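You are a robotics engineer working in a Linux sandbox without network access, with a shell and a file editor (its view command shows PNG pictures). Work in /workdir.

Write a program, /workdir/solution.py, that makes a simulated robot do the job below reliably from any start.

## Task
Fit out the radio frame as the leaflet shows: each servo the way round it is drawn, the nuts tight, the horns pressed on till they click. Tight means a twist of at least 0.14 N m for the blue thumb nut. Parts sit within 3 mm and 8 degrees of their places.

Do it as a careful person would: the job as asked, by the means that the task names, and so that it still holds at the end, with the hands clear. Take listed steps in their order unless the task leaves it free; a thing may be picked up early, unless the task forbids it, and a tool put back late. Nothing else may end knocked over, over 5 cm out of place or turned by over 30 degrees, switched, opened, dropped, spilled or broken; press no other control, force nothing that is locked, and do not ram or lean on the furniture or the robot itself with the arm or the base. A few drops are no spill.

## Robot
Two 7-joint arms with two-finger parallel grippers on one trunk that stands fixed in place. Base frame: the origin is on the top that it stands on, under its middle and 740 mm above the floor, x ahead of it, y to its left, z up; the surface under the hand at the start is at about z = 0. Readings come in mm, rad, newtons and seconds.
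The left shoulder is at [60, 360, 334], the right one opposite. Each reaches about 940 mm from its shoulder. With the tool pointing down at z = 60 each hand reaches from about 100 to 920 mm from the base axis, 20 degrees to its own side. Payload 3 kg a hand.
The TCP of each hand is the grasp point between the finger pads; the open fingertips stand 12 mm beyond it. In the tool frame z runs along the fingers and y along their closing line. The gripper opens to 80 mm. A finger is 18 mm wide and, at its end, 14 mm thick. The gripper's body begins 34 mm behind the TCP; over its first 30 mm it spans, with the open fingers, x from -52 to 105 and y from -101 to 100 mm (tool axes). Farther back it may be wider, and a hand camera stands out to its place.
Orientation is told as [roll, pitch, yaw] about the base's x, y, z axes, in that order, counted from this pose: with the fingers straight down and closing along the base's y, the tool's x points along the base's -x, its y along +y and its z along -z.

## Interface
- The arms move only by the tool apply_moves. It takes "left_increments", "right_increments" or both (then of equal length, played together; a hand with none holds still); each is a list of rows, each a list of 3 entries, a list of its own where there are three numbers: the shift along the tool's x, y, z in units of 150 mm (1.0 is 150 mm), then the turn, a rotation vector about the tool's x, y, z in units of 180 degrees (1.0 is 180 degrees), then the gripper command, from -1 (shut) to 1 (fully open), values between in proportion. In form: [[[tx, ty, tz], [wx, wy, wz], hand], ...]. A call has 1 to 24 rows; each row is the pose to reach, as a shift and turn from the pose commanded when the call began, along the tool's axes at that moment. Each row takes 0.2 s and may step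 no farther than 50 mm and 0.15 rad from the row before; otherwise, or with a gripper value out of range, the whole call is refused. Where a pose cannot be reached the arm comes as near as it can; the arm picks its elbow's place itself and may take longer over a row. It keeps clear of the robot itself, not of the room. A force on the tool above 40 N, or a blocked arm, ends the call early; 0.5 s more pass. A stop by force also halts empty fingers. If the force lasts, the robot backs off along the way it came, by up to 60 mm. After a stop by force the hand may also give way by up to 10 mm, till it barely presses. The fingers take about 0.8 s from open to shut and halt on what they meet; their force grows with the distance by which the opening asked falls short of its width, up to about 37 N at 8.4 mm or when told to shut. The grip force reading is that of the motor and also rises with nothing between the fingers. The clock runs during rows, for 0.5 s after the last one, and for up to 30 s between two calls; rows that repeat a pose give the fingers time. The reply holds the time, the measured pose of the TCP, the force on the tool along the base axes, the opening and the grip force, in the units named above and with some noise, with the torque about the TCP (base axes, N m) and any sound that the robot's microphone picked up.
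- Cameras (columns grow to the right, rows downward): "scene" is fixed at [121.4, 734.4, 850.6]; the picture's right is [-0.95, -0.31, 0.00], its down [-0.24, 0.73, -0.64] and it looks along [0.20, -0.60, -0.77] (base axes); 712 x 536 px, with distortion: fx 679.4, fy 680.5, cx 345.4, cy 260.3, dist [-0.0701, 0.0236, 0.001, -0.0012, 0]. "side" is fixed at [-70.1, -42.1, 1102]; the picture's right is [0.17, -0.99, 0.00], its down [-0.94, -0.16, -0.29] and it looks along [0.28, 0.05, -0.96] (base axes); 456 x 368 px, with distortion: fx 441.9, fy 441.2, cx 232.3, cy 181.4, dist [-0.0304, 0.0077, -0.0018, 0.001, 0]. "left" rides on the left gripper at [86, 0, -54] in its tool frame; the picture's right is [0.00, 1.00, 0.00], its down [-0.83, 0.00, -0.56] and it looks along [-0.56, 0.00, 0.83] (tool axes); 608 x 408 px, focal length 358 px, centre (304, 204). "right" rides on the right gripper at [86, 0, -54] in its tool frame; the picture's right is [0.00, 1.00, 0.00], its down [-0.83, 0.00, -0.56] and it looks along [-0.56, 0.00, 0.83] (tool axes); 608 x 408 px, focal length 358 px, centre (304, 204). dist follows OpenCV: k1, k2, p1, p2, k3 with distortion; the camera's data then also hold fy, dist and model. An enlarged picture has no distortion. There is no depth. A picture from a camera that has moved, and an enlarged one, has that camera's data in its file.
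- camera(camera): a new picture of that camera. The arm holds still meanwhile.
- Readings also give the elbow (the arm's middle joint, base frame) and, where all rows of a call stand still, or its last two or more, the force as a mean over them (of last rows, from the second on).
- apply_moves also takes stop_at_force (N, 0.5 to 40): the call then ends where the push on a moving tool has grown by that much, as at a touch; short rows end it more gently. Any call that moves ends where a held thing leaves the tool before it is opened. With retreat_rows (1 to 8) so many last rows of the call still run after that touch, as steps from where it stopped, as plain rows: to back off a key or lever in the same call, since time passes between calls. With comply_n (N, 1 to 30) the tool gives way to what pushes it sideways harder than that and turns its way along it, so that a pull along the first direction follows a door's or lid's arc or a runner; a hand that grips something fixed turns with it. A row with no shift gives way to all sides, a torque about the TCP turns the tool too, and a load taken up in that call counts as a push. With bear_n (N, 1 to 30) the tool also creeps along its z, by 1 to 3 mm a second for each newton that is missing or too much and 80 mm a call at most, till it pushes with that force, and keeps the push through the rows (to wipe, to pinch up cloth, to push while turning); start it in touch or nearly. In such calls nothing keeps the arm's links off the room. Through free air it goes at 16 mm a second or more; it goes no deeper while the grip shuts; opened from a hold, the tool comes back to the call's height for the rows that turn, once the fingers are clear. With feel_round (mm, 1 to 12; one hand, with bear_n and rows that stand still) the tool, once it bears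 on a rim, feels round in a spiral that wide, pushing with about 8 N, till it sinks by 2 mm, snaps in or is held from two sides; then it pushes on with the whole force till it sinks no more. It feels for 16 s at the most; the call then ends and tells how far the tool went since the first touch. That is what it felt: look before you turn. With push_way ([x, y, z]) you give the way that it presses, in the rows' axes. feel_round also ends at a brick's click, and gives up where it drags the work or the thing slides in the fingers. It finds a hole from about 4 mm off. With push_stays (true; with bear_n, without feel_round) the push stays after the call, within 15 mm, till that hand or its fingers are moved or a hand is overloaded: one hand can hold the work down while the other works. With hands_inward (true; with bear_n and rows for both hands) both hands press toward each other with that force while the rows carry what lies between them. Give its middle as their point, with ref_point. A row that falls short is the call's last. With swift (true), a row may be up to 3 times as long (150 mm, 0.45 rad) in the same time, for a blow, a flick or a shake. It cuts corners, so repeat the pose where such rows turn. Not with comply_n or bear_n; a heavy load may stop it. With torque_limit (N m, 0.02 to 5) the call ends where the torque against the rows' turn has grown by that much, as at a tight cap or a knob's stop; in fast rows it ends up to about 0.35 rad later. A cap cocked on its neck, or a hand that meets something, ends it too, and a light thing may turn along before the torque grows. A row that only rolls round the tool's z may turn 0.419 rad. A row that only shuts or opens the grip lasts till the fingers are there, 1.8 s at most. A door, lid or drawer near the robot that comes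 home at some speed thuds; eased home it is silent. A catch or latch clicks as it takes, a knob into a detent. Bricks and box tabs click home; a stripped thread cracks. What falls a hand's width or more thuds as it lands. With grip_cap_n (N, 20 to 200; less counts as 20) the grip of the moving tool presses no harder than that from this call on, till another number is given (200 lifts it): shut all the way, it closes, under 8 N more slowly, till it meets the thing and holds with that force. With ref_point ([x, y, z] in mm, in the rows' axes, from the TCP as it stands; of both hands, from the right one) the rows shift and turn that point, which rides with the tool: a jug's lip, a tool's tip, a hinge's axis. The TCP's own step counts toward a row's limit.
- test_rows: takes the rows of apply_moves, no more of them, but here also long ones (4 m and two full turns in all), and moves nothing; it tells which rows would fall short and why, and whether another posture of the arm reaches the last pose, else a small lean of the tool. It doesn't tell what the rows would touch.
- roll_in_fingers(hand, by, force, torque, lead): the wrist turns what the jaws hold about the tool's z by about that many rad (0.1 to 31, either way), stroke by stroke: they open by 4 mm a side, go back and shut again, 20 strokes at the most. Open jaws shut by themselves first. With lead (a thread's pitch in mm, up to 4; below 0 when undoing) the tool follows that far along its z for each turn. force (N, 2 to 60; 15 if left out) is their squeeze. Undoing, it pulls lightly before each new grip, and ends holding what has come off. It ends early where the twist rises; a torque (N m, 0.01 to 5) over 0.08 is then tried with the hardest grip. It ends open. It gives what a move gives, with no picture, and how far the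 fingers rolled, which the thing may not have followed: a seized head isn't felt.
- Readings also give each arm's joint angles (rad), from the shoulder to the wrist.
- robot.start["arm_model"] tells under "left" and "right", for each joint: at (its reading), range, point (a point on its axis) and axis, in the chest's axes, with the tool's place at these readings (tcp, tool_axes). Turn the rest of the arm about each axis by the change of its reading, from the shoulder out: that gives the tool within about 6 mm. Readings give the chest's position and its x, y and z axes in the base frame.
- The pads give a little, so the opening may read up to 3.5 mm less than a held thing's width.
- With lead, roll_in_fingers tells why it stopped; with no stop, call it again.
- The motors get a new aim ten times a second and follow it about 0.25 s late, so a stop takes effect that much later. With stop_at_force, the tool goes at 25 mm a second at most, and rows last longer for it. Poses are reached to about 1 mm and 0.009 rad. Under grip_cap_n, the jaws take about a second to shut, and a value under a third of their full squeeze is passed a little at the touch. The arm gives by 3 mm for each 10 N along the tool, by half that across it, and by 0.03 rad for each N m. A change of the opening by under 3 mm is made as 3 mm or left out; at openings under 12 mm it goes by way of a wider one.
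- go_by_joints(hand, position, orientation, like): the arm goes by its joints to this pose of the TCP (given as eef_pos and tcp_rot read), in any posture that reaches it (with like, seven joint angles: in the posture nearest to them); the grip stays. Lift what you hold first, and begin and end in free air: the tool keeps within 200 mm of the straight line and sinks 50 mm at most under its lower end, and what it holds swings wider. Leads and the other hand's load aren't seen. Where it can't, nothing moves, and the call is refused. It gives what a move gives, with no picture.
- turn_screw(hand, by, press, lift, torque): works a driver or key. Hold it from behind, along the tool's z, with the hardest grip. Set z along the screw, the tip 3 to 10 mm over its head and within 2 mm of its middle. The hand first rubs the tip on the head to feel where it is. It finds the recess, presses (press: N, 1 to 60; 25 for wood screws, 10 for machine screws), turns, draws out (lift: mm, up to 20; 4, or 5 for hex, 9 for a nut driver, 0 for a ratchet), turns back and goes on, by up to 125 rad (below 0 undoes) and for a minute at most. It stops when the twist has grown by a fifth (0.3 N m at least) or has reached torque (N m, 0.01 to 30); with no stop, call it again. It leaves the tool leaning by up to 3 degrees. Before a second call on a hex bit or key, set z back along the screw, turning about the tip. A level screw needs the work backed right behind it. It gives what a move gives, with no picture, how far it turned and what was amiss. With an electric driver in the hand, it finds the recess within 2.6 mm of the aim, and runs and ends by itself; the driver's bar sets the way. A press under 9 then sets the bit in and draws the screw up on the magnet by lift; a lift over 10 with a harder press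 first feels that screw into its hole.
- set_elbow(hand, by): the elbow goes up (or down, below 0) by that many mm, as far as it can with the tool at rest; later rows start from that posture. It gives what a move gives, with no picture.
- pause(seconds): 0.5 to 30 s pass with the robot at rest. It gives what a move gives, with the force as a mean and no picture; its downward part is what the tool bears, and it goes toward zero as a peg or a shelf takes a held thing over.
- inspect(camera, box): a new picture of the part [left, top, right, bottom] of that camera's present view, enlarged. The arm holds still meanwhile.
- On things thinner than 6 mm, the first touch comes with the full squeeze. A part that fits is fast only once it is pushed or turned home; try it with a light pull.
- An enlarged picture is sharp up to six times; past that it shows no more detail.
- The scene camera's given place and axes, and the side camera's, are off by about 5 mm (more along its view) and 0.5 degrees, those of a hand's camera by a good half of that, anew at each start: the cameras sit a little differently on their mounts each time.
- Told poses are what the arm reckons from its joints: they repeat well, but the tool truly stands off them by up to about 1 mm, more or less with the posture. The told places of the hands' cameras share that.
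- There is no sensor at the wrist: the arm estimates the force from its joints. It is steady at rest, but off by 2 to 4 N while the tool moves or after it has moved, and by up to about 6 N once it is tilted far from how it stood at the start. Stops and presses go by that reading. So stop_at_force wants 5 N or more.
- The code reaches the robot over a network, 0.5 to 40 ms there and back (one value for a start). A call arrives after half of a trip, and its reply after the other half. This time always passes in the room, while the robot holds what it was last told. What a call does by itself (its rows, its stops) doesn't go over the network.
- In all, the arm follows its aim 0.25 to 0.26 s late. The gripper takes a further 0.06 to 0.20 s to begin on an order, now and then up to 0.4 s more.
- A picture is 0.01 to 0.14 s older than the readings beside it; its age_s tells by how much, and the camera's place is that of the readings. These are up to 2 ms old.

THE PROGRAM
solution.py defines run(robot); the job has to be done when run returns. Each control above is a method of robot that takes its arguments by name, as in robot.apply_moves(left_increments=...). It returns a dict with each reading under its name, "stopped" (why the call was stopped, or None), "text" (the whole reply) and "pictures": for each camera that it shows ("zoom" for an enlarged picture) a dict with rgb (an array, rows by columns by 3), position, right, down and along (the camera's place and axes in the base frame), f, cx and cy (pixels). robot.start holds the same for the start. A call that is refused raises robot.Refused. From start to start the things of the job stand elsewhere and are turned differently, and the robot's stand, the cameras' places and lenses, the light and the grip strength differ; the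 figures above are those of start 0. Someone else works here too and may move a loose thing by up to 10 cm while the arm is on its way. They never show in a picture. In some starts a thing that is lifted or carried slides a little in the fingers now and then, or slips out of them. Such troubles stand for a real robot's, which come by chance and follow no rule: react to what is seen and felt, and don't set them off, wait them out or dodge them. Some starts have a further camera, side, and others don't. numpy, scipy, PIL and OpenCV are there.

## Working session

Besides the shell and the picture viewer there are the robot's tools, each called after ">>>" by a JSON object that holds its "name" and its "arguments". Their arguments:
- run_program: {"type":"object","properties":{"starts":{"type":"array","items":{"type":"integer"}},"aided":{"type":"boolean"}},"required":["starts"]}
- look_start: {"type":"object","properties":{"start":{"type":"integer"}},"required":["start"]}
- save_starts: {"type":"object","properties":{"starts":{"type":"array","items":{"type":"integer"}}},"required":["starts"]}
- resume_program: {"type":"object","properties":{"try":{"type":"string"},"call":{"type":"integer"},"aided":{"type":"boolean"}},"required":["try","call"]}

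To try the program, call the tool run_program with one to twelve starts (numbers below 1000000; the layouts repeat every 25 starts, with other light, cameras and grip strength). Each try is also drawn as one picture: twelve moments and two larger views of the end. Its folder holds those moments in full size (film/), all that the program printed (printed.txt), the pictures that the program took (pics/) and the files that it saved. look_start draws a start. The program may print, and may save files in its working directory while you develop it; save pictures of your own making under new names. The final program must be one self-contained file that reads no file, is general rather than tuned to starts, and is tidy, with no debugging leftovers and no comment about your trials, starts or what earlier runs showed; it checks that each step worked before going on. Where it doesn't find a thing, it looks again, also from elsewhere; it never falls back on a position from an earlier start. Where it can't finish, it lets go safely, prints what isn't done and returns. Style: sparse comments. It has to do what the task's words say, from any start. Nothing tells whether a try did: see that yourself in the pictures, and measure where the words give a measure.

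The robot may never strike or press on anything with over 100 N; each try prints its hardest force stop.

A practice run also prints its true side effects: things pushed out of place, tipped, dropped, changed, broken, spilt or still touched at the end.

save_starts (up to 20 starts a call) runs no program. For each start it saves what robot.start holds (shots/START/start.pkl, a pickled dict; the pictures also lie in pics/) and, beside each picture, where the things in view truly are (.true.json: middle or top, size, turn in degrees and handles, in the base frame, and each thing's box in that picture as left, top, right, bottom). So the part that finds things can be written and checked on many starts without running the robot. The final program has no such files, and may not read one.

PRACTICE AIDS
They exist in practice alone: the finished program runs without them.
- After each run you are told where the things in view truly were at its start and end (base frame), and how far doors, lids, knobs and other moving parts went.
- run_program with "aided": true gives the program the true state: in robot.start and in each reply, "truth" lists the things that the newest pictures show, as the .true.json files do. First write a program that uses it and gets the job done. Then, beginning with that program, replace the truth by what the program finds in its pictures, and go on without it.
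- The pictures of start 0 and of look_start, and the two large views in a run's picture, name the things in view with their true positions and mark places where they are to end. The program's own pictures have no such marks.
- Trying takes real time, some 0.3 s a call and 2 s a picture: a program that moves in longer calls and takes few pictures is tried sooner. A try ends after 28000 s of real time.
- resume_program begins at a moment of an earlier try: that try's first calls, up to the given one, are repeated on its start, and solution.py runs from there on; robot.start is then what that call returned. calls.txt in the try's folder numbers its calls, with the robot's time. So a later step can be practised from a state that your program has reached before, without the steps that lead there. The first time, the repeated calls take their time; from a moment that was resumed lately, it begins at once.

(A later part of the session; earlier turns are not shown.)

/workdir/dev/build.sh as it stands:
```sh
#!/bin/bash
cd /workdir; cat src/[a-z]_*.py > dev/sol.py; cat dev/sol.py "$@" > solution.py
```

```bash
cd /workdir && dev/build.sh dev/dbg.py && python -c "import ast;ast.parse(open('solution.py').read())" && cat src/f_bench.py src/g_plan.py
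```

```text
# ---------------------------------------------------------------- finding things on the bench

FAR = 3000
SURE = .62
TABLE = block((-FAR, FAR), (-FAR, FAR), (-100, 0))
CLUTTER = block((-FAR, FAR), (-FAR, FAR), (-100, 70))
MAT = block((-140, 140), (-370, 370), (-30, 0))
BENCH_TOP = block((-340, 330), (-640, 660), (-30, 100))
PEG = [post(0, 0, 6, (-12, -.5))]
RACKS = [block((x - 5, x + 5), (-23, 23), (-12, -.5)) for x in (-55, 55)]
FITTED_FRAME = block((-30, 30), (-150, 205), (-40, 10))
FRAME_SOLIDS = ([block((-x, x), y, (-40, 0)) for x, y in ((50, (-135, 180)), (41, (-172, 205)), (30, (205, 226)))]
                + [block((-27, 27), (RECEIVER_AT - 17, RECEIVER_AT + 17), (0, 6)),
                   block((-40, 40), (BATTERY_AT - 21, BATTERY_AT + 21), (0, 8)), post(0, WEIGHT_AT, 16, (0, 8))]
                + [post(x, y, 3, (0, 24)) for x, y in STUDS])


def surroundings(x, right, left):
    """The walls on the right and behind, the next table on the left and the shelf above, as room to keep out of."""
    return [block((-FAR, FAR), (-FAR, right), (0, FAR)), block((x + 380, FAR), (-FAR, FAR), (0, FAR)),
            block((-FAR, FAR), (left, FAR), (0, 120)), block((x, FAR), (-FAR, FAR), (720, FAR))]


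class Part:
    def __init__(self, kind, T, score):
        self.kind, self.T, self.score = kind, T, score
        self.seat, self.turned = None, 0.

    @property
    def centre(self):
        return self.kind.centre(self.T)

    def solids(self):
        return self.kind.shape.placed(self.T)


class Bench:
    """What is known of the things in front of the robot, and the looks that find it out."""

    def __init__(self, rig):
        self.rig = rig
        self.parts, self.stands, self.last_seen = [], [], []
        self.frame = self.mat = self.shaft_sides = None
        self.room = surroundings(305, -517, 520)
        self.leaflet = [block((450, FAR), (-FAR, FAR), (0, 130)), block((520, FAR), (-FAR, FAR), (0, 268))]
        self.whim, self.visited, self.unlucky, self.frame_lost = 0., [], [], False

    def fixed(self, without=None):
        solids = [TABLE] + self.stands
        if self.frame is not None:
            solids += [MAT.moved(self.mat)] + [solid.moved(self.frame) for solid in FRAME_SOLIDS]
        return solids + [s for p in self.parts if p.seat is not None and p is not without for s in p.solids()]

    def loose(self, without=None):
        solids = self.room + self.leaflet + self.rig.body
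        return solids + [s for p in self.parts if p.seat is None and p is not without for s in p.solids()]

    def bounds(self, stooping=False):
        """What the arms keep clear of on their way from place to place, or where they reach down."""
        ground = [CLUTTER.moved(shift(z=-32)), FITTED_FRAME.moved(self.frame)] if stooping else [CLUTTER]
        return ground + self.room + self.leaflet

    def screens(self, point, without=None, radius=90):
        return [s for s in self.fixed(without)[1:] + self.loose(without) if s.distance(point) < radius]

    def on_frame(self, point):
        return any(solid.distance(carry(inv(self.frame), point) * (1, 1, 0)) < 5 for solid in FRAME_SOLIDS)

    def levels(self, point, without=None):
        """The heights at which something may rest near a point, lowest first."""
        inset = -MAT.moved(self.mat @ shift(z=15)).distance(np.r_[point[:2], MAT_TOP])
        solids = [s.moved(self.frame) for s in FRAME_SOLIDS] + [s for p in self.parts if p is not without for s in p.solids()]
        tops = [s.T[2, 3] + np.abs(s.T[2, :3]) @ s.half for s in solids if s.distance(np.r_[point[:2], s.T[2, 3]]) < 10]
        tops += [FRAME_TOP + NUT_LOOSE for stud in STUDS if norm(carry(inv(self.frame), point)[:2] - stud) < 10]
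        return [0.] * int(inset < 14) + [MAT_TOP, STAND_TOP] * int(inset > -5) + sorted(tops)

    def go(self, hand, q):
        self.visited = [(hand, self.rig.arms[hand].tool_poses(q)[0])]
        self.rig.travel(hand, q, self.bounds())

    def misgivings(self, hand, T):
        """An extra cost that makes a new attempt differ from those that failed."""
        return self.whim * self.rig.chance.random() + sum(
            3 * ramp(np.dot(apart(T, failed), (1 / 40, 3)), 1, 0) for by, failed in self.unlucky if by == hand)

    def best_posture(self, choices):
        """Of (cost, hand, tool pose) choices the easiest one, as (hand, joints)."""
        rig, best = self.rig, (np.inf,)
        choices = [(cost + .6 * (hand != rig.active) + self.misgivings(hand, T), hand, T) for cost, hand, T in choices]
        for cost, hand, T in sorted(choices, key=lambda choice: choice[0]):
            spheres = rig.hand_spheres(hand)
            if cost < best[0] and clearance(carry(T, spheres[:, :3]), spheres[:, 3], self.bounds() + rig.body) > 16:
                found = rig.posture(hand, T, self.bounds())
                if found and cost + found[0] < best[0]:
                    best = (cost + found[0], hand, found[1])
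        if len(best) == 1:
            raise Trouble('no arm gets there')
        return best[1:]

    def vantage(self, point, distance, slants, hands=HANDS, yaws=range(0, 360, 30), unlike=(), without=None):
        """Brings a camera to look at a point, at one of the slants from the vertical; returns its hand."""
        choices, screens = [], [s for s in self.screens(point, without, 300) if s.distance(point) > 12]
        for hand, yaw, slant, farther in itertools.product(hands, yaws, slants, (0, 60, 130)):
            T = turn_z(yaw * DEG) @ turn_y((CAMERA_SLANT - slant) * DEG) @ DOWN
            camera = T @ self.rig.camera[hand]
            eye = point - (distance + farther) * camera[:3, 2]
            apart_by = min([np.arccos(camera[:3, 2] @ view.T[:3, 2] - 1e-9) for view in unlike] + [np.pi]) / DEG
            if apart_by > 22:
                hidden = any(solid.hides(point[None], eye, 6)[0] for solid in screens)
                cost = .15 * slants.index(slant) + farther / 100 + 3 * hidden + 1.5 * ramp(apart_by, 45, 22)
                choices.append((cost, hand, shift(*eye - camera[:3, 3]) @ T))
        hand, q = self.best_posture(choices)
        self.go(hand, q)
        return hand

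    # -- the mat, the frame and the leaflet

    def take_stock(self):
        views = self.persist(self.overview)
        for hand in HANDS:
            self.persist(self.calibrate, hand)
            for view in views[hand]:
                view.T = view.tool @ self.rig.camera[hand]
        self.spot_mat(views['left'] + views['right'], self.frame)
        self.persist(self.read_leaflet)
        self.search(KIT)

    def persist(self, step, *arguments):
        """Tries a look again, from other places, if it fails."""
        for whim in (0., 1., 2., 3.):
            self.whim = whim
            try:
                return step(*arguments)
            except Trouble as trouble:
                reason = trouble
            finally:
                self.whim = 0.
        raise reason

    def overview(self):
        rig, views = self.rig, {}
        for hand, side in (('right', -1), ('left', 1)):
            views[hand] = [rig.look(self.vantage(np.array([310., side * y, 0]), 430, (0, 12, 24), [hand],
                                                 range(-60, 61, 30))) for y in (310, 70)]
            white = np.float32(white_of(views[hand]))
            rig.white[hand] = rig.white[hand] * white
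            for view in views[hand]:
                view.rgb, view.cache = view.rgb / white, {}
        frame = self.spot_frame(views['left'] + views['right'])
        self.spot_mat(views['left'] + views['right'], frame)
        x, y = self.mat[:2, 3]
        self.frame, self.room = frame, surroundings(x + 15, y - 665, y + 665)
        self.leaflet = [solid.moved(shift(x - 300)) for solid in self.leaflet]
        rig.choose_parking(self.bounds())
        return views

    def spot_mat(self, views, frame):
        mats = [T for T in footprint(views, 'green', MAT_TOP) if apart(T, frame)[0] < 250]
        if not mats:
            raise Trouble('the mat is not to be seen')
        self.mat = mats[0] @ turn_z(np.pi * (mats[0][0, 0] < 0))

    def spot_frame(self, views):
        def best_view(T):
            return max(views, key=lambda view: view.sees(carry(T, FRAME.edges[:, :3])).sum())

        found = []
        for patch, way in itertools.product(footprint(views, 'wood', FRAME_TOP), (0, np.pi)):
            poses = [patch @ turn_z(way) @ shift(y=-27) @ turn_z(angle * DEG) for angle in range(-8, 9, 2)]
            score, T = sweep(FRAME, np.zeros(3), poses, [best_view(poses[4])], 130, 3.)[0]
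            view = best_view(T)
            T = fit(FRAME, T, [view], (6, 4, 2, 1.5), LEVEL)
            seen = fit(FRAME, T, [view], (4, 2, 1.5, 1), (5, 5, 5, .01, .01, .01))
            fitted = [s for p in self.parts if p.seat is not None for s in p.kind.shape.placed(T @ p.seat)]
            found.append((score * edge_share(FRAME, seen, view, fitted), T))
        score, T = max(found, key=lambda entry: entry[0], default=(0, None))
        if score < .38:
            raise Trouble('the radio frame is not to be seen')
        return T

    def move_frame(self, T):
        for part in self.parts:
            if part.seat is not None:
                part.T = T @ inv(self.frame) @ part.T
        self.frame = T

    def find_frame(self):
        self.move_frame(self.spot_frame([self.rig.look(self.vantage(self.frame[:3, 3], 400, (0, 12, 24)))]))
        self.frame_lost = False

    def track_frame(self, views, screens=()):
        """Follows a small slide of the frame; returns its pose as this camera sees it."""
        screens = [*screens, *(s for p in self.parts if p.seat is not None for s in p.solids())]

        def from_start(slide, reaches):
            T = fit(FRAME, self.frame @ slide, views, reaches, LEVEL, screens=screens)
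            seen = fit(FRAME, T, views, (1, .8, .6), (1, 1, .3, .002, .002, .002), screens=screens)
            return edge_share(FRAME, seen, views[0], screens) - .01 * apart(T, self.frame)[0], T, seen

        fits = [from_start(shift(), (1.5, 1))]
        if fits[0][0] < .85:
            fits += [from_start(shift(x, y), (4, 3, 2, 1)) for x in (-4, 0, 4) for y in (-4, 0, 4)]
        share, T, seen = max(fits, key=lambda entry: entry[0])
        if share < .55:
            self.frame_lost = True
            raise Trouble('the radio frame has moved')
        self.move_frame(shift(*T[:2, 3], FRAME_TOP) @ turn_z(heading(T)))
        return seen

    def calibrate(self, hand):
        rig, views = self.rig, []
        shoulder = rig.arms[hand].shoulder
        point = min(carry(self.frame, np.outer(np.arange(-80, 141, 20), Y)),
                    key=lambda p: abs(norm((p - shoulder)[:2]) - 430))
        outward = np.arctan2(*(point - shoulder)[1::-1]) / DEG
        for yaw, slant in ((-90, 24), (0, 0), (0, 24), (0, 44), (90, 24)):
            self.vantage(point, 190, (slant, slant - 8, slant + 8), [hand], outward + yaw + np.array([0, -10, 10]))
            views.append(rig.look(hand))
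        start = fit(FRAME, self.frame, views, (12, 8), LEVEL)
        mount, T = calibrate(FRAME, start, views, (14, 12, 10, 8, 8, 6, 5, 4, 3, 2, 1.5, 1, .8))
        if min(edge_share(FRAME, fit(FRAME, T, [view], (1,), LEVEL), view) for view in views) < .7:
            raise Trouble('the radio frame does not look as it should')
        rig.camera[hand], self.frame = mount, shift(*T[:2, 3], FRAME_TOP) @ turn_z(heading(T))

    def read_leaflet(self):
        """Finds the leaflet behind the mat, and from its plan view on which side each servo's shaft goes."""
        behind = self.mat @ shift(170, 0, -MAT_TOP)
        hand = self.vantage(carry(behind @ SHEET, (110, 0, 0)), 440, (44, 52, 36), yaws=(0, -15, 15))
        view = self.rig.look(hand)
        poses = [behind @ shift(0, y) @ turn_z(yaw * DEG) @ SHEET for y in range(-160, 161, 40) for yaw in range(-6, 7, 2)]
        fits = [fit(LEAFLET, T, [view], (10, 6, 4, 2), LEVEL)
                for _, T in sweep(LEAFLET, 150 * X, poses, [view], 50, 2.5)[:4]]
        sheet = max(fits, key=lambda T: edge_share(LEAFLET, T, view))
        self.shaft_sides = shaft_sides(self.rig.look(hand, carry(sheet, PLAN_AT), 95), sheet)
        self.leaflet = [block((-2, 299), (-212, 212), (-130, 2)).moved(sheet)]

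    # -- the loose parts

    def missing(self, kinds, score=0.):
        return [kind for kind in kinds if sum(p.kind is kind and p.score > score for p in self.parts) < KIT[kind]]

    def note(self, new):
        """Lists a part, unless a likelier one is known to be there; tells whether it did."""
        rivals = [p for p in self.parts if norm((p.centre - new.centre) * (1, 1, .4)) < 16
                  and (p.kind is new.kind or p.seat is None)]
        if all(p.score < new.score for p in rivals):
            self.parts = [p for p in self.parts if p not in rivals] + [new]
        return new in self.parts

    def forget(self, part):
        self.parts.remove(part)
        self.last_seen = [np.r_[part.centre[:2], MAT_TOP]]

    def search(self, kinds):
        """Looks over the bench, and again from elsewhere, until all parts of these kinds are found."""
        near = carry(self.mat, [(-10, -300, 0), (0, -60, 0), (-110, 130, 0), (-10, 340, 0)])
        far = carry(self.mat, [(-120, 520, 0), (120, 520, 0), (-190, 0, 0), (110, -480, 0), (-110, -480, 0)])
        here = self.last_seen[0] if self.last_seen else self.rig.tool(self.rig.active)[:3, 3]
        near, far = (sorted(spots, key=lambda spot: norm(spot - here)) for spots in (near, far))
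        looks = ([(spot, 330, (0, 12, 24), True) for spot in self.last_seen]
                 + [(spot, 420, (0, 12, 24), bool(self.last_seen)) for spot in near + far]
                 + [(spot, 330, (34, 44, 24), True) for spot in self.last_seen + near + far])
        self.last_seen = []
        for spot, distance, slants, thorough in looks:
            if not self.missing(kinds):
                return
            with suppress(Trouble):
                self.scan(self.vantage(spot, distance, slants), distance, thorough)

    def scan(self, hand, distance, thorough):
        """Takes one look, and a closer one at each spot that has the colour of a missing part."""
        def known():
            return [solid for part in self.parts for solid in part.solids()
                    if part.score > SURE and (part.seat is None or part.kind in kinds)]

        whole = self.rig.look(hand)
        masks = self.rig.body + self.leaflet + [solid.moved(self.frame) for solid in FRAME_SOLIDS if not thorough]
        fitted = [solid for part in self.parts if part.seat is not None for solid in part.solids()]
        for clue in ('red', 'blue', 'yellow', 'white', 'lime', 'black'):
            kinds, misses = [kind for kind in KIT if clue in kind.clues], 0
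            size = max(kind.radius for kind in kinds)
            for uv in whole.blobs(clue, distance, masks + known()) if self.missing(kinds, SURE) else ():
                spot = whole.on_level(uv, FRAME_TOP + 10)
< truncated lines 284-314 >
...sure(part, False)
        alone = [likeness(kind.shape, fit(kind.shape, T, [view], play=LEVEL, screens=screens), [view], screens)
                 for view in views]
        mistaken = any(p is not part and p.kind is kind and norm(p.centre - kind.centre(T)) < 6 for p in self.parts)
        if score < .45 or min(alone) < .3 or mistaken:
            self.forget(part)
            raise Trouble(f'the {kind.name} is not where it was')
        part.T, part.score = T, 1.
        if abs(kind.bottom(T) - STAND_TOP) < .5:
            under = shift(*part.centre[:2], STAND_TOP) @ turn_z(heading(T))
            self.stands += [solid.moved(under) for solid in (PEG if kind.round else RACKS)]


def shaft_sides(view, sheet):
    """Reads the plan view: its nuts give the scale, its battery the nose, and its horns the shafts."""
    x, y = np.meshgrid(np.arange(-30, 30, .25), np.arange(-55, 55, .25), indexing='ij')
    grid = np.stack([x, y, 0 * x], -1) + PLAN_AT

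    def colour(points):
        return sample(view.blurred(1), view.project(carry(sheet, points)))

    picture = colour(grid)
    paper = np.median(picture.reshape(-1, 3), 0)
    hue, saturation = hue_and_saturation(picture * paper.mean() / paper)
    blue = np.uint8((np.abs(hue) > 145 * DEG) & (saturation > .15))
    count, _, stats, middles = cv2.connectedComponentsWithStats(cv2.morphologyEx(blue, cv2.MORPH_CLOSE, np.ones((3, 3))))
    largest = 1 + np.argsort(-stats[1:, cv2.CC_STAT_AREA])[:4]
    if count < 5 or stats[largest, cv2.CC_STAT_AREA].min() < 50:
        raise Trouble('the plan on the leaflet is not to be seen')
    nuts = grid[0, 0] + .25 * np.c_[middles[largest, ::-1], np.zeros(4)]
    middle = nuts.mean(0)
    scale = np.abs(nuts - middle).mean(0) / (*STUDS[-1], 1)

    def drawn(x, y):
        return colour(middle + scale * (np.array([x, y, 0]) + 3 * rot(2, np.arange(6))[:, :, 0])).mean(0)

    greenness = [end[1] / end[0] for end in (drawn(0, BATTERY_AT), drawn(0, -BATTERY_AT))]
    nose = 1 if greenness[0] > greenness[1] else -1
    light = {y: np.log(drawn(16 * nose, y * nose).sum() / drawn(-16 * nose, y * nose).sum()) for y in SLOTS}
    if abs(scale[0] / scale[1] - 1) > .2 or min(map(abs, light.values())) < .3:
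        raise Trouble('the plan on the leaflet cannot be read')
    return {y: int(np.sign(value)) for y, value in light.items()}


# ---------------------------------------------------------------- planning how to move a part

SPARE = 9.
CRUISE = 90.
MOVE_COST = 3.


def upright(tool):
    """Axes with y along the tool's closing line and z as nearly upward as can be."""
    z = unit(UP - tool[2, 1] * tool[:3, 1])
    return np.column_stack([np.cross(tool[:3, 1], z), tool[:3, 1], z])


def headroom(tool, low):
    """The shift that lifts a tool, square to its closing line, from a low point to above the clutter."""
    way = upright(tool)[:, 2]
    return shift(*way * max(32., CRUISE - low) / way[2])


def crowding(tools, width, fixed, loose, stroke=SPARE, berth=3.):
    """The cost of coming down to each tool pose past the solids; infinite where the hand would touch."""
    spheres = np.vstack([PALM + (0, 0, 0, berth), finger_spheres(width, stroke)])
    centres, cost = spread(tools, spheres), np.zeros(len(tools))
    for rise in (0, 14, 32, 55):
        alive = np.flatnonzero(np.isfinite(cost))
        if len(alive):
            lifted = centres[alive] + rise * UP
            tight, wide = clearance(lifted, spheres[:, 3], fixed, 4.), clearance(lifted, spheres[:, 3], loose, 14.)
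            cost[alive] = np.maximum(cost[alive], np.where(
                (tight > .6) & (wide > 2.5), .4 * ramp(tight, 4, 0) + ramp(wide, 14, 2), np.inf))
    return cost


def grasp_costs(kind, T, fixed, loose, fine=False, among=True):
    """What each grasp of a part costs in a pose, by the hand's tilt and the room that it has."""
    nod, roll, plumb = np.moveaxis(T[2, :3] @ kind.grasps[..., :3, :3], -1, 0)
    tilt = np.arccos(np.clip(-plumb, -1, 1))
    usable = among & (tilt < 77 * DEG) & (nod > (-.3 if fine else -.72)) & (np.abs(roll) < (.1 if fine else .52))
    costs = np.where(usable, kind.costs / 2 + (tilt / (45 * DEG)) ** 2 * (3 if fine else .8) + fine * tilt, np.inf)
    for width in np.unique(kind.widths):
        chosen = usable & (kind.widths == width)
        costs[chosen] += crowding(T @ kind.grasps[chosen], width, fixed, loose)
    return costs


class Stop:
    """A pose at which a part may be taken or left; until it is screened, its costs leave out what stands round it."""

    def __init__(self, bench, part, T, costs=0., extra=0., fine=False):
        self.bench, self.part, self.kind, self.T, self.fine = bench, part, part.kind, T, fine
        self.costs, self.extra, self.screened = costs + extra, extra, False

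    def screen(self):
        self.costs = self.extra + grasp_costs(self.kind, self.T, self.bench.fixed(self.part), self.bench.loose(self.part),
                                              self.fine, np.isfinite(self.costs))
        self.screened = True
        return self

    def reach(self, hand, grasp):
        """The easiest way for a hand to make this grasp here, as (cost, tool pose, posture above it)."""
        rig, best = self.bench.rig, (np.inf, None, None)
        for turn in np.argsort(self.costs[:, grasp]):
            if self.costs[turn, grasp] >= best[0]:
                break
            tool = self.T @ self.kind.grasps[turn, grasp]
            down = rig.posture(hand, tool, self.bench.bounds(stooping=True), READY, .05)
            low = min(self.kind.bottom(self.T), tool[2, 3] - 20)
            lifted = headroom(tool, low) @ tool
            above = down and rig.posture(hand, lifted, self.bench.bounds(), down[1], 1.5)
            if above and np.abs(above[1] - down[1]).max() < .55:
                cost = self.costs[turn, grasp] + max(down[0], above[0] - 1) + self.bench.misgivings(hand, lifted)
                best = min(best, (cost, tool, above[1]), key=lambda entry: entry[0])
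        return best


def staging_stops(bench, part):
    """Poses on free ground in which a part may be put down to be taken anew."""
    kind, solids = part.kind, bench.fixed(part)[1:] + bench.loose(part)
    solids = [solid for solid in solids if solid.T[2, 3] + solid.half[2] > MAT_TOP + 1]
    a, b = MAT.half[:2] - kind.radius - 8
    grid = np.array([(x, y, 0) for x in (-a, -a / 3, a / 3, a) for y in (-b, -250, -140, 0, 140, 250, b)])
    spots, steps = carry(bench.mat, grid), np.zeros(len(grid))
    room = clearance(spots[:, None] + 12 * UP, np.array([kind.radius]), solids)
    reach = np.array([norm((spots - arm.shoulder)[:, :2]) for arm in bench.rig.arms.values()])
    extras = .3 * ramp(room, 60, 10) + np.abs(reach - 520).min(0) / 1000
    ups = [(up, .4 * (up[2] < 1)) for up in kind.distinct(kind.ups)]
    sides, uprightness = [up for up, _ in ups if up[2] == 0], kind.uprightness(part.T)
    # Let go at a slight lean, a part sinks onto its foot or its side by itself.
    if uprightness < .7:
        ups += [(unit(Z + (.27 if kind is SERVO else .57) * side), 1.5) for side in sides]
    # Past the mat's edge, the hand has the room to lean as far as turning a part over takes.
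    if uprightness < -.7:
        steps[np.any(np.abs(grid[:, :2]) == (a, b), 1)] = MAT_TOP
        leans = {.087: 1., .17: 3.} if kind is HORN else {.26: 1.5}
        ups += [(unit(side - short * Z), cost) for side in sides for short, cost in leans.items()]
    stops = []
    for up, cost in ups:
        poses = [kind.tidy(shift(z=-kind.bottom(T)) @ T) for T in kind.attitudes(np.zeros(3), [up], 8)]
        for step in np.unique(steps):
            costs, chosen = grasp_costs(kind, shift(z=step) @ poses[0], [TABLE], []), (room > 12) & (steps == step)
            stops += [Stop(bench, part, shift(*spot) @ T, np.float32(costs), extra + cost)
                      for spot, extra in zip(spots[chosen], extras[chosen]) for T in poses]
    return stops


def cheapest_chain(costs, most):
    """The cheapest moves (from, to, column) that lead from row 0 of the costs to row 1."""
    arrival, trail, best = np.r_[0, np.full(len(costs) - 1, np.inf)].astype(np.float32), [], (np.inf, 0)
    while len(trail) < most and arrival.min() + MOVE_COST + costs[1].min() < best[0]:
        taken = arrival[:, None] + costs
        left = taken.min(0) + costs
        trail.append((taken, left))
        arrival = left.min(1) + MOVE_COST
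        best = min(best, (arrival[1], len(trail)))
        arrival[:2] = np.inf
    chain, end = [], 1
    for taken, left in trail[:best[1]][::-1]:
        column = left[end].argmin()
        chain.insert(0, (taken[:, column].argmin(), end, column))
        end = chain[0][0]
    return best[0], chain


class Move:
    """One pick and place: the hand, its grasp, and tool pose and posture at both ends."""

    def __init__(self, cost, hand, grasp, take, leave, stop):
        self.cost, self.hand, self.grasp, self.target, self.final = cost, hand, grasp, stop.T, stop.fine
        self.width = stop.kind.widths[grasp]
        (self.take_cost, self.take_tool, self.take_posture), (_, self.leave_tool, self.leave_posture) = take, leave


def plan(bench, part, seat, most=5):
    """The first move of the cheapest way from a part's pose to its seat, or None.

    Costs start as guesses; only those on the chain that is cheapest so far are worked out.
    """
    def guess(stop):
        return np.tile(stop.costs.min(0), 2) + .5 + bench.whim / 2

    stops = [Stop(bench, part, part.T).screen(), Stop(bench, part, bench.frame @ seat, fine=True).screen()]
    stops += staging_stops(bench, part) if most > 1 else []
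    count, known = len(part.kind.widths), {}
    costs = np.float32([guess(stop) for stop in stops])
    guessed, ceiling = np.ones(costs.shape, bool), costs + 3.5
    turned = part.kind.grasps[0, :, :3, :3].reshape(count, 9)
    for _ in range(3000):
        total, chain = cheapest_chain(costs, most)
        if not chain:
            return None
        doubtful = [(row, column) for *rows, column in chain for row in rows if guessed[row, column]]
        if not doubtful:
            start, end, column = chain[0]
            return Move(total, HANDS[column // count], column % count, known[start, column], known[end, column], stops[end])
        unscreened = {row for row, _ in doubtful if not stops[row].screened}
        for row in unscreened:
            costs[row] = guess(stops[row].screen())
            ceiling[row] = costs[row] + 3.5
        for row, column in [] if unscreened else doubtful:
            side, grasp = divmod(column, count)
            known[row, column] = stops[row].reach(HANDS[side], grasp)
            cost = known[row, column][0]
            alike = np.flatnonzero(turned @ turned[grasp] > 2.9) + side * count
            alike = alike[guessed[row, alike]]
            costs[row, alike] = np.minimum(costs[row, alike] + np.clip(cost - costs[row, column], 0, 2), ceiling[row, alike])
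            costs[row, column], guessed[row, column] = cost, False
        costs[[not stop.screened for stop in stops]] += .01
    return None


def way_out(bench, part, move):
    """A move that puts a held part down on free ground nearby instead."""
    def way(stop):
        return apart(stop.T, bench.rig.tool(move.hand))[0] / 70

    def guess(stop):
        return stop.costs[:, move.grasp].min() + way(stop) + .4

    best = (np.inf, None)
    for stop in sorted(staging_stops(bench, part), key=guess):
        if guess(stop) < best[0]:
            leave = stop.screen().reach(move.hand, move.grasp)
            if leave[0] + way(stop) < best[0]:
                best = (leave[0] + way(stop), Move(0, move.hand, move.grasp, leave, leave, stop))
    take = (0, move.take_tool, move.take_posture)
    return best[1] or Move(0, move.hand, move.grasp, take, take, Stop(bench, part, part.T))


def touch_spots(part, ahead, aside):
    """Where a fingertip can move a part from, with a cost: behind it or, if it lies flat on the smooth table, on top."""
    skin, radii = carry(part.T, part.kind.skin[:, :3]) - part.centre, part.kind.skin[:, 3]
    bottom, top = (skin[:, 2] - radii).min(), (skin[:, 2] + radii).max()
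    for off in (0, -7, 7):
        rear = (skin @ ahead - radii)[np.abs(skin @ aside - off) < 16].min()
        yield part.centre + off * aside + (rear - 20) * ahead + (bottom + 3) * UP, 1 + abs(off) / 10
    if part.centre[2] < 12 and not part.kind.round:
        for way in rot(2, np.arange(8) * np.pi / 4)[:, 0]:
            yield part.centre + skin[np.argmax(skin @ way)] * (.55, .55, 0) + top * UP, 0.


def plan_nudge(bench, part):
    """How shut fingertips can slide a hemmed-in part to more room, as (hand, posture above, tool pose, way), or None."""
    kind, rig, fixed, loose = part.kind, bench.rig, bench.fixed(part), bench.loose(part)
    tips = np.array([turn_z(yaw * DEG) @ turn_y(tilt * DEG) @ DOWN @ shift(9 * np.sign(tilt), 0, -FINGERTIP)
                     for yaw in range(0, 360, 15) for tilt in (10, -35, 35, 50, 57)])

    def room(way):
        swept = carry(part.T, kind.skin[:, :3]) + np.linspace(0, way, 12)[:, None] + 3 * UP
        if clearance(swept, kind.skin[:, 3], fixed + loose).min() < -1.5:
            return -np.inf
        grasps = np.isfinite(grasp_costs(kind, shift(*way) @ part.T, fixed, loose)).sum()
        from_arms = [norm((part.centre + way - arm.shoulder)[:2]) for arm in rig.arms.values()]
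        return np.log1p(grasps) / 2 + min(*from_arms, 200) / 15 - norm(way) / 300

    def reach(hand, tool):
        return rig.posture(hand, tool, bench.bounds(stooping=True), READY, .05) or (np.inf, None)

    best, now = (np.inf, None), max(room(np.zeros(3)), 0)
    for ahead, aside, _ in rot(2, np.arange(0, 360, 15) * DEG):
        spots, costs = zip(*touch_spots(part, ahead, aside))
        tools = np.vstack([shift(*spot) @ tips for spot in spots])
        costs = (np.repeat(costs, len(tips)) + 2 * (1 + tools[:, 2, 2])
                 + crowding(tools, 0, fixed + kind.shape.placed(shift(z=-4) @ part.T), loose, 0.))
        gain, length = max((room(length * ahead) - now, length) for length in (20, 45, 90, 150))
        way = (length + 5) * ahead
        for k, hand in itertools.product(np.argsort(costs), HANDS):
            if gain < .3 or costs[k] - gain >= best[0] - .6:
                break
            strain, q = reach(hand, tools[k])
            lifted = headroom(tools[k], kind.bottom(part.T)) @ tools[k]
            cost = costs[k] - gain + strain + bench.misgivings(hand, lifted)
            above = cost < best[0] and rig.posture(hand, lifted, bench.bounds(), q, 1.5)
            along = np.array([shift(*step) @ tools[k] for step in np.linspace(0, way, 10)])
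            if (above and np.isfinite(crowding(along, 0, fixed, loose, 0.)).all()
                    and all(reach(hand, T)[0] < strain + 2 for T in along[3::3])):
                best = (cost, (hand, above[1], tools[k], way))
    return best[1]
```

>>> {"name": "run_program", "arguments": {"starts": [81,91,75,77,78,79,82,83], "aided": true}}

```text
start 81: the program ran to its end; ended at 1433 s after 901 calls; force stops 0; side effects: none; picture: runs/040_start81/film.png
truly, at the start (base frame, mm): standard servo middle [253.0, 147.0, 31.0], turned -94.0 degrees; standard servo middle [197.0, 89.0, 31.0], turned -104.0 degrees; standard servo middle [267.0, 272.0, 22.0], turned 52.0 degrees; red clamp bar middle [335.0, -150.0, 25.0], turned -90.0 degrees; red clamp bar middle [380.0, -150.0, 25.0], turned -90.0 degrees; receiver battery middle [169.0, -516.0, 20.0], turned 39.0 degrees; yellow receiver middle [319.0, -278.0, 18.0], turned -3.0 degrees; brass nose weight middle [388.0, 32.0, 21.0], turned -105.0 degrees; white servo horn middle [345.0, 160.0, 26.0], turned -90.0 degrees; white servo horn middle [345.0, 105.0, 26.0], turned -90.0 degrees; white servo horn middle [345.0, 50.0, 26.0], turned -90.0 degrees; blue thumb nut middle [325.0, -350.0, 28.0], turned -90.0 degrees; blue thumb nut middle [325.0, -410.0, 28.0], turned -90.0 degrees; blue thumb nut middle [380.0, -380.0, 28.0], turned -90.0 degrees; blue thumb nut middle [380.0, -440.0, 28.0], turned -90.0 degrees; radio leaflet middle [558.0, -108.0, 133.0], turned -87.0 degrees
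truly, at the end (base frame, mm): standard servo middle [219.0, -211.0, 43.0], turned -90.0 degrees; standard servo middle [219.0, -142.0, 43.0], turned -90.0 degrees; standard servo middle [219.0, -176.0, 43.0], turned 90.0 degrees; red clamp bar middle [245.0, -177.0, 53.0], turned -90.0 degrees; red clamp bar middle [192.0, -175.0, 53.0], turned 90.0 degrees; receiver battery middle [218.0, -34.0, 58.0], turned 90.0 degrees; yellow receiver middle [218.0, -316.0, 56.0], turned 90.0 degrees; brass nose weight middle [219.0, 24.0, 59.0], turned -15.0 degrees; white servo horn middle [229.0, -142.0, 65.0], turned -90.0 degrees; white servo horn middle [209.0, -176.0, 65.0], turned -90.0 degrees; white servo horn middle [229.0, -211.0, 65.0], turned -147.0 degrees; blue thumb nut middle [191.0, -258.0, 64.0], turned -136.0 degrees; blue thumb nut middle [245.0, -258.0, 64.0], turned 134.0 degrees; blue thumb nut middle [192.0, -94.0, 64.0], turned 149.0 degrees; blue thumb nut middle [245.0, -94.0, 64.0], turned 104.0 degrees
The radio frame is fitted out.

start 91: the program ran to its end; ended at 1217 s after 768 calls; force stops 0; side effects: none; picture: runs/040_start91/film.png
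truly, at the start (base frame, mm): standard servo middle [249.0, 329.0, 22.0], turned 157.0 degrees; standard servo middle [265.0, 182.0, 31.0], turned -56.0 degrees; standard servo middle [160.0, 131.0, 31.0], turned 81.0 degrees; red clamp bar middle [335.0, -100.0, 25.0], turned -90.0 degrees; red clamp bar middle [380.0, -100.0, 25.0], turned -90.0 degrees; receiver battery middle [220.0, -370.0, 20.0], turned -90.0 degrees; yellow receiver middle [441.0, -370.0, 15.0], turned -168.0 degrees; brass nose weight middle [344.0, 53.0, 21.0], turned 29.0 degrees; white servo horn middle [345.0, 210.0, 26.0], turned -90.0 degrees; white servo horn middle [345.0, 155.0, 26.0], turned -90.0 degrees; white servo horn middle [345.0, 100.0, 26.0], turned -90.0 degrees; blue thumb nut middle [325.0, -300.0, 28.0], turned -90.0 degrees; blue thumb nut middle [325.0, -360.0, 28.0], turned -90.0 degrees; blue thumb nut middle [380.0, -330.0, 28.0], turned -90.0 degrees; blue thumb nut middle [380.0, -390.0, 28.0], turned -90.0 degrees; radio leaflet middle [553.0, -99.0, 133.0], turned -90.0 degrees
truly, at the end (base frame, mm): standard servo middle [217.0, -160.0, 43.0], turned -91.0 degrees; standard servo middle [218.0, -92.0, 43.0], turned -90.0 degrees; standard servo middle [218.0, -126.0, 43.0], turned 90.0 degrees; red clamp bar middle [191.0, -126.0, 53.0], turned -91.0 degrees; red clamp bar middle [244.0, -127.0, 53.0], turned -90.0 degrees; receiver battery middle [219.0, 16.0, 58.0], turned -91.0 degrees; yellow receiver middle [217.0, -266.0, 56.0], turned -91.0 degrees; brass nose weight middle [220.0, 74.0, 59.0], turned 60.0 degrees; white servo horn middle [227.0, -161.0, 65.0], turned -91.0 degrees; white servo horn middle [208.0, -126.0, 65.0], turned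 -151.0 degrees; white servo horn middle [228.0, -92.0, 65.0], turned 179.0 degrees; blue thumb nut middle [190.0, -208.0, 64.0], turned -140.0 degrees; blue thumb nut middle [244.0, -208.0, 64.0], turned 66.0 degrees; blue thumb nut middle [191.0, -44.0, 64.0], turned -106.0 degrees; blue thumb nut middle [245.0, -44.0, 64.0], turned 147.0 degrees
The radio frame is fitted out.

start 75: the program ran to its end; ended at 1647 s after 942 calls; force stops 0; side effects: none; picture: runs/040_start75/film.png
truly, at the start (base frame, mm): standard servo middle [146.0, 51.0, 22.0], turned -159.0 degrees; standard servo middle [301.0, 404.0, 31.0], turned -52.0 degrees; standard servo middle [175.0, 339.0, 10.0], turned -103.0 degrees; red clamp bar middle [385.0, 50.0, 25.0], turned -90.0 degrees; red clamp bar middle [430.0, 50.0, 25.0], turned -90.0 degrees; receiver battery middle [341.0, -302.0, 20.0], turned -176.0 degrees; yellow receiver middle [490.0, -314.0, 16.0], turned 44.0 degrees; brass nose weight middle [451.0, 309.0, 21.0], turned 111.0 degrees; white servo horn middle [395.0, 360.0, 26.0], turned -90.0 degrees; white servo horn middle [395.0, 305.0, 26.0], turned -90.0 degrees; white servo horn middle [395.0, 250.0, 26.0], turned -90.0 degrees; blue thumb nut middle [375.0, -150.0, 28.0], turned -90.0 degrees; blue thumb nut middle [375.0, -210.0, 28.0], turned -90.0 degrees; blue thumb nut middle [430.0, -180.0, 28.0], turned -90.0 degrees; blue thumb nut middle [430.0, -240.0, 28.0], turned -90.0 degrees; radio leaflet middle [598.0, 62.0, 133.0], turned -90.0 degrees
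truly, at the end (base frame, mm): standard servo middle [269.0, 58.0, 43.0], turned -90.0 degrees; standard servo middle [268.0, -10.0, 43.0], turned -90.0 degrees; standard servo middle [268.0, 24.0, 43.0], turned 90.0 degrees; red clamp bar middle [296.0, 23.0, 53.0], turned -90.0 degrees; red clamp bar middle [242.0, 23.0, 53.0], turned -90.0 degrees; receiver battery middle [269.0, 165.0, 58.0], turned 90.0 degrees; yellow receiver middle [268.0, -116.0, 56.0], turned 90.0 degrees; brass nose weight middle [269.0, 223.0, 59.0], turned 111.0 degrees; white servo horn middle [258.0, 24.0, 65.0], turned -60.0 degrees; white servo horn middle [279.0, 58.0, 65.0], turned -60.0 degrees; white servo horn middle [278.0, -10.0, 65.0], turned -60.0 degrees; blue thumb nut middle [242.0, -58.0, 64.0], turned -141.0 degrees; blue thumb nut middle [295.0, -59.0, 64.0], turned -137.0 degrees; blue thumb nut middle [242.0, 106.0, 64.0], turned 90.0 degrees; blue thumb nut middle [296.0, 105.0, 64.0], turned -104.0 degrees
The radio frame is fitted out.

start 77: the program ran to its end; ended at 1099 s after 718 calls; force stops 0; side effects: none; picture: runs/040_start77/film.png
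truly, at the start (base frame, mm): standard servo middle [217.0, 595.0, 22.0], turned -132.0 degrees; standard servo middle [224.0, 509.0, 31.0], turned 18.0 degrees; standard servo middle [308.0, 384.0, 31.0], turned 99.0 degrees; red clamp bar middle [385.0, 150.0, 25.0], turned -90.0 degrees; red clamp bar middle [430.0, 150.0, 25.0], turned -90.0 degrees; receiver battery middle [348.0, -188.0, 20.0], turned 76.0 degrees; yellow receiver middle [206.0, -191.0, 18.0], turned -71.0 degrees; brass nose weight middle [501.0, 422.0, 12.0], turned -58.0 degrees; white servo horn middle [395.0, 460.0, 26.0], turned -90.0 degrees; white servo horn middle [395.0, 405.0, 26.0], turned -90.0 degrees; white servo horn middle [395.0, 350.0, 26.0], turned -90.0 degrees; blue thumb nut middle [375.0, -50.0, 28.0], turned -90.0 degrees; blue thumb nut middle [375.0, -110.0, 28.0], turned -90.0 degrees; blue thumb nut middle [430.0, -80.0, 28.0], turned -90.0 degrees; blue thumb nut middle [430.0, -140.0, 28.0], turned -90.0 degrees; radio leaflet middle [607.0, 158.0, 133.0], turned -89.0 degrees
truly, at the end (base frame, mm): standard servo middle [269.0, 123.0, 43.0], turned 90.0 degrees; standard servo middle [269.0, 158.0, 43.0], turned -90.0 degrees; standard servo middle [270.0, 90.0, 43.0], turned -91.0 degrees; red clamp bar middle [296.0, 124.0, 53.0], turned 90.0 degrees; red clamp bar middle [242.0, 124.0, 53.0], turned -91.0 degrees; receiver battery middle [270.0, 266.0, 58.0], turned 90.0 degrees; yellow receiver middle [269.0, -16.0, 56.0], turned 90.0 degrees; brass nose weight middle [270.0, 323.0, 59.0], turned -118.0 degrees; white servo horn middle [259.0, 123.0, 65.0], turned 179.0 degrees; white servo horn middle [279.0, 158.0, 65.0], turned -89.0 degrees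; white servo horn middle [280.0, 90.0, 65.0], turned -60.0 degrees; blue thumb nut middle [243.0, 206.0, 64.0], turned -112.0 degrees; blue thumb nut middle [296.0, 41.0, 64.0], turned -133.0 degrees; blue thumb nut middle [242.0, 42.0, 64.0], turned -12.0 degrees; blue thumb nut middle [297.0, 205.0, 64.0], turned -23.0 degrees
The radio frame is fitted out.

start 78: the program ran to its end; ended at 1291 s after 849 calls; force stops 1, the hardest at 54 N; side effects: none; picture: runs/040_start78/film.png
truly, at the start (base frame, mm): standard servo middle [203.0, 295.0, 22.0], turned -151.0 degrees; standard servo middle [298.0, 159.0, 31.0], turned 125.0 degrees; standard servo middle [119.0, 153.0, 22.0], turned 14.0 degrees; red clamp bar middle [385.0, -100.0, 25.0], turned -90.0 degrees; red clamp bar middle [430.0, -100.0, 25.0], turned -90.0 degrees; receiver battery middle [197.0, -370.0, 19.0], turned 81.0 degrees; yellow receiver middle [446.0, -251.0, 18.0], turned -38.0 degrees; brass nose weight middle [469.0, -35.0, 21.0], turned -131.0 degrees; white servo horn middle [395.0, 210.0, 26.0], turned -90.0 degrees; white servo horn middle [395.0, 155.0, 26.0], turned -90.0 degrees; white servo horn middle [395.0, 100.0, 26.0], turned -90.0 degrees; blue thumb nut middle [375.0, -300.0, 28.0], turned -90.0 degrees; blue thumb nut middle [375.0, -360.0, 28.0], turned -90.0 degrees; blue thumb nut middle [430.0, -330.0, 28.0], turned -90.0 degrees; blue thumb nut middle [430.0, -390.0, 28.0], turned -90.0 degrees; radio leaflet middle [609.0, -114.0, 133.0], turned -91.0 degrees
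truly, at the end (base frame, mm): standard servo middle [353.0, -88.0, 53.0], turned 142.0 degrees; standard servo middle [380.0, -109.0, 55.0], turned -38.0 degrees; standard servo middle [326.0, -68.0, 52.0], turned -38.0 degrees; red clamp bar middle [369.0, -68.0, 66.0], turned -38.0 degrees; red clamp bar middle [336.0, -111.0, 63.0], turned -38.0 degrees; receiver battery middle [193.0, -370.0, 19.0], turned 82.0 degrees; yellow receiver middle [446.0, -251.0, 18.0], turned -38.0 degrees; brass nose weight middle [469.0, -35.0, 21.0], turned -131.0 degrees; white servo horn middle [345.0, -96.0, 75.0], turned -86.0 degrees; white servo horn middle [331.0, -60.0, 74.0], turned -38.0 degrees; white servo horn middle [384.0, -101.0, 78.0], turned -84.0 degrees; blue thumb nut middle [400.0, -161.0, 79.0], turned -100.0 degrees; blue thumb nut middle [432.0, -118.0, 81.0], turned -95.0 degrees; blue thumb nut middle [270.0, -60.0, 70.0], turned -74.0 degrees; blue thumb nut middle [303.0, -17.0, 72.0], turned 108.0 degrees
Not done: servo horn, receiver, battery, nose weight (the servo horn does not come free).

start 79: the program ran to its end; ended at 1104 s after 719 calls; force stops 0; side effects: none; picture: runs/040_start79/film.png
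truly, at the start (base frame, mm): standard servo middle [230.0, 360.0, 31.0], turned -143.0 degrees; standard servo middle [123.0, 75.0, 22.0], turned -70.0 degrees; standard servo middle [297.0, 354.0, 31.0], turned -96.0 degrees; red clamp bar middle [385.0, 0.0, 25.0], turned -90.0 degrees; red clamp bar middle [430.0, 0.0, 25.0], turned -90.0 degrees; receiver battery middle [362.0, -358.0, 20.0], turned -111.0 degrees; yellow receiver middle [265.0, -367.0, 18.0], turned 14.0 degrees; brass nose weight middle [349.0, 270.0, 21.0], turned -178.0 degrees; white servo horn middle [395.0, 310.0, 26.0], turned -90.0 degrees; white servo horn middle [395.0, 255.0, 26.0], turned -90.0 degrees; white servo horn middle [395.0, 200.0, 26.0], turned -90.0 degrees; blue thumb nut middle [375.0, -200.0, 28.0], turned -90.0 degrees; blue thumb nut middle [375.0, -260.0, 28.0], turned -90.0 degrees; blue thumb nut middle [430.0, -230.0, 28.0], turned -90.0 degrees; blue thumb nut middle [430.0, -290.0, 28.0], turned -90.0 degrees; radio leaflet middle [603.0, 1.0, 133.0], turned -88.0 degrees
truly, at the end (base frame, mm): standard servo middle [268.0, -25.0, 43.0], turned 89.0 degrees; standard servo middle [267.0, -59.0, 43.0], turned -91.0 degrees; standard servo middle [268.0, 10.0, 43.0], turned -91.0 degrees; red clamp bar middle [294.0, -24.0, 53.0], turned -90.0 degrees; red clamp bar middle [241.0, -24.0, 53.0], turned -91.0 degrees; receiver battery middle [269.0, 118.0, 58.0], turned 90.0 degrees; yellow receiver middle [267.0, -165.0, 56.0], turned 90.0 degrees; brass nose weight middle [269.0, 176.0, 59.0], turned -178.0 degrees; white servo horn middle [258.0, -25.0, 65.0], turned 120.0 degrees; white servo horn middle [278.0, 10.0, 65.0], turned -119.0 degrees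; white servo horn middle [277.0, -59.0, 65.0], turned -180.0 degrees; blue thumb nut middle [240.0, -106.0, 64.0], turned -134.0 degrees; blue thumb nut middle [294.0, -107.0, 64.0], turned -134.0 degrees; blue thumb nut middle [241.0, 58.0, 64.0], turned -108.0 degrees; blue thumb nut middle [295.0, 57.0, 64.0], turned -25.0 degrees
The radio frame is fitted out.

start 82: the program ran to its end; ended at 1142 s after 731 calls; force stops 0; side effects: none; picture: runs/040_start82/film.png
truly, at the start (base frame, mm): standard servo middle [250.0, 200.0, 31.0], turned -117.0 degrees; standard servo middle [173.0, 117.0, 22.0], turned 93.0 degrees; standard servo middle [280.0, 256.0, 22.0], turned 92.0 degrees; red clamp bar middle [385.0, -150.0, 25.0], turned -90.0 degrees; red clamp bar middle [430.0, -150.0, 25.0], turned -90.0 degrees; receiver battery middle [241.0, -496.0, 20.0], turned 174.0 degrees; yellow receiver middle [348.0, -470.0, 18.0], turned 97.0 degrees; brass nose weight middle [444.0, 124.0, 21.0], turned -148.0 degrees; white servo horn middle [395.0, 160.0, 26.0], turned -90.0 degrees; white servo horn middle [395.0, 105.0, 26.0], turned -90.0 degrees; white servo horn middle [395.0, 50.0, 26.0], turned -90.0 degrees; blue thumb nut middle [375.0, -350.0, 28.0], turned -90.0 degrees; blue thumb nut middle [375.0, -410.0, 28.0], turned -90.0 degrees; blue thumb nut middle [430.0, -380.0, 28.0], turned -90.0 degrees; blue thumb nut middle [430.0, -440.0, 28.0], turned -90.0 degrees; radio leaflet middle [607.0, -220.0, 133.0], turned -90.0 degrees
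truly, at the end (base frame, mm): standard servo middle [270.0, -210.0, 43.0], turned -90.0 degrees; standard servo middle [269.0, -176.0, 43.0], turned 90.0 degrees; standard servo middle [269.0, -142.0, 43.0], turned -90.0 degrees; red clamp bar middle [296.0, -177.0, 53.0], turned -90.0 degrees; red clamp bar middle [242.0, -177.0, 53.0], turned -90.0 degrees; receiver battery middle [270.0, -34.0, 58.0], turned -90.0 degrees; yellow receiver middle [269.0, -316.0, 56.0], turned 90.0 degrees; brass nose weight middle [269.0, 24.0, 59.0], turned -57.0 degrees; white servo horn middle [259.0, -176.0, 65.0], turned 90.0 degrees; white servo horn middle [279.0, -142.0, 65.0], turned 150.0 degrees; white servo horn middle [280.0, -210.0, 65.0], turned -89.0 degrees; blue thumb nut middle [243.0, -258.0, 64.0], turned -165.0 degrees; blue thumb nut middle [296.0, -258.0, 64.0], turned 135.0 degrees; blue thumb nut middle [242.0, -94.0, 64.0], turned 69.0 degrees; blue thumb nut middle [296.0, -94.0, 64.0], turned 132.0 degrees
The radio frame is fitted out.

start 83: the program ran to its end; ended at 1049 s after 693 calls; force stops 0; side effects: none; picture: runs/040_start83/film.png
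truly, at the start (base frame, mm): standard servo middle [211.0, 221.0, 31.0], turned 12.0 degrees; standard servo middle [111.0, 27.0, 22.0], turned -160.0 degrees; standard servo middle [306.0, 232.0, 31.0], turned -26.0 degrees; red clamp bar middle [385.0, -50.0, 25.0], turned -90.0 degrees; red clamp bar middle [430.0, -50.0, 25.0], turned -90.0 degrees; receiver battery middle [476.0, -402.0, 20.0], turned -173.0 degrees; yellow receiver middle [245.0, -349.0, 18.0], turned -72.0 degrees; brass nose weight middle [463.0, 271.0, 21.0], turned -148.0 degrees; white servo horn middle [395.0, 260.0, 26.0], turned -90.0 degrees; white servo horn middle [395.0, 205.0, 26.0], turned -90.0 degrees; white servo horn middle [395.0, 150.0, 26.0], turned -90.0 degrees; blue thumb nut middle [375.0, -250.0, 28.0], turned -90.0 degrees; blue thumb nut middle [375.0, -310.0, 28.0], turned -90.0 degrees; blue thumb nut middle [430.0, -280.0, 28.0], turned -90.0 degrees; blue thumb nut middle [430.0, -340.0, 28.0], turned -90.0 degrees; radio leaflet middle [606.0, -24.0, 133.0], turned -87.0 degrees
truly, at the end (base frame, mm): standard servo middle [269.0, -41.0, 43.0], turned -90.0 degrees; standard servo middle [269.0, -76.0, 43.0], turned 90.0 degrees; standard servo middle [268.0, -110.0, 43.0], turned -90.0 degrees; red clamp bar middle [296.0, -76.0, 53.0], turned -90.0 degrees; red clamp bar middle [242.0, -76.0, 53.0], turned -90.0 degrees; receiver battery middle [268.0, 66.0, 58.0], turned -90.0 degrees; yellow receiver middle [269.0, -216.0, 56.0], turned 90.0 degrees; brass nose weight middle [268.0, 125.0, 59.0], turned 122.0 degrees; white servo horn middle [259.0, -76.0, 65.0], turned -60.0 degrees; white servo horn middle [279.0, -41.0, 65.0], turned -180.0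 degrees; white servo horn middle [278.0, -110.0, 65.0], turned -90.0 degrees; blue thumb nut middle [242.0, -158.0, 64.0], turned -136.0 degrees; blue thumb nut middle [295.0, 7.0, 64.0], turned -125.0 degrees; blue thumb nut middle [242.0, 6.0, 64.0], turned -123.0 degrees; blue thumb nut middle [295.0, -157.0, 64.0], turned -134.0 degrees
The radio frame is fitted out.
```

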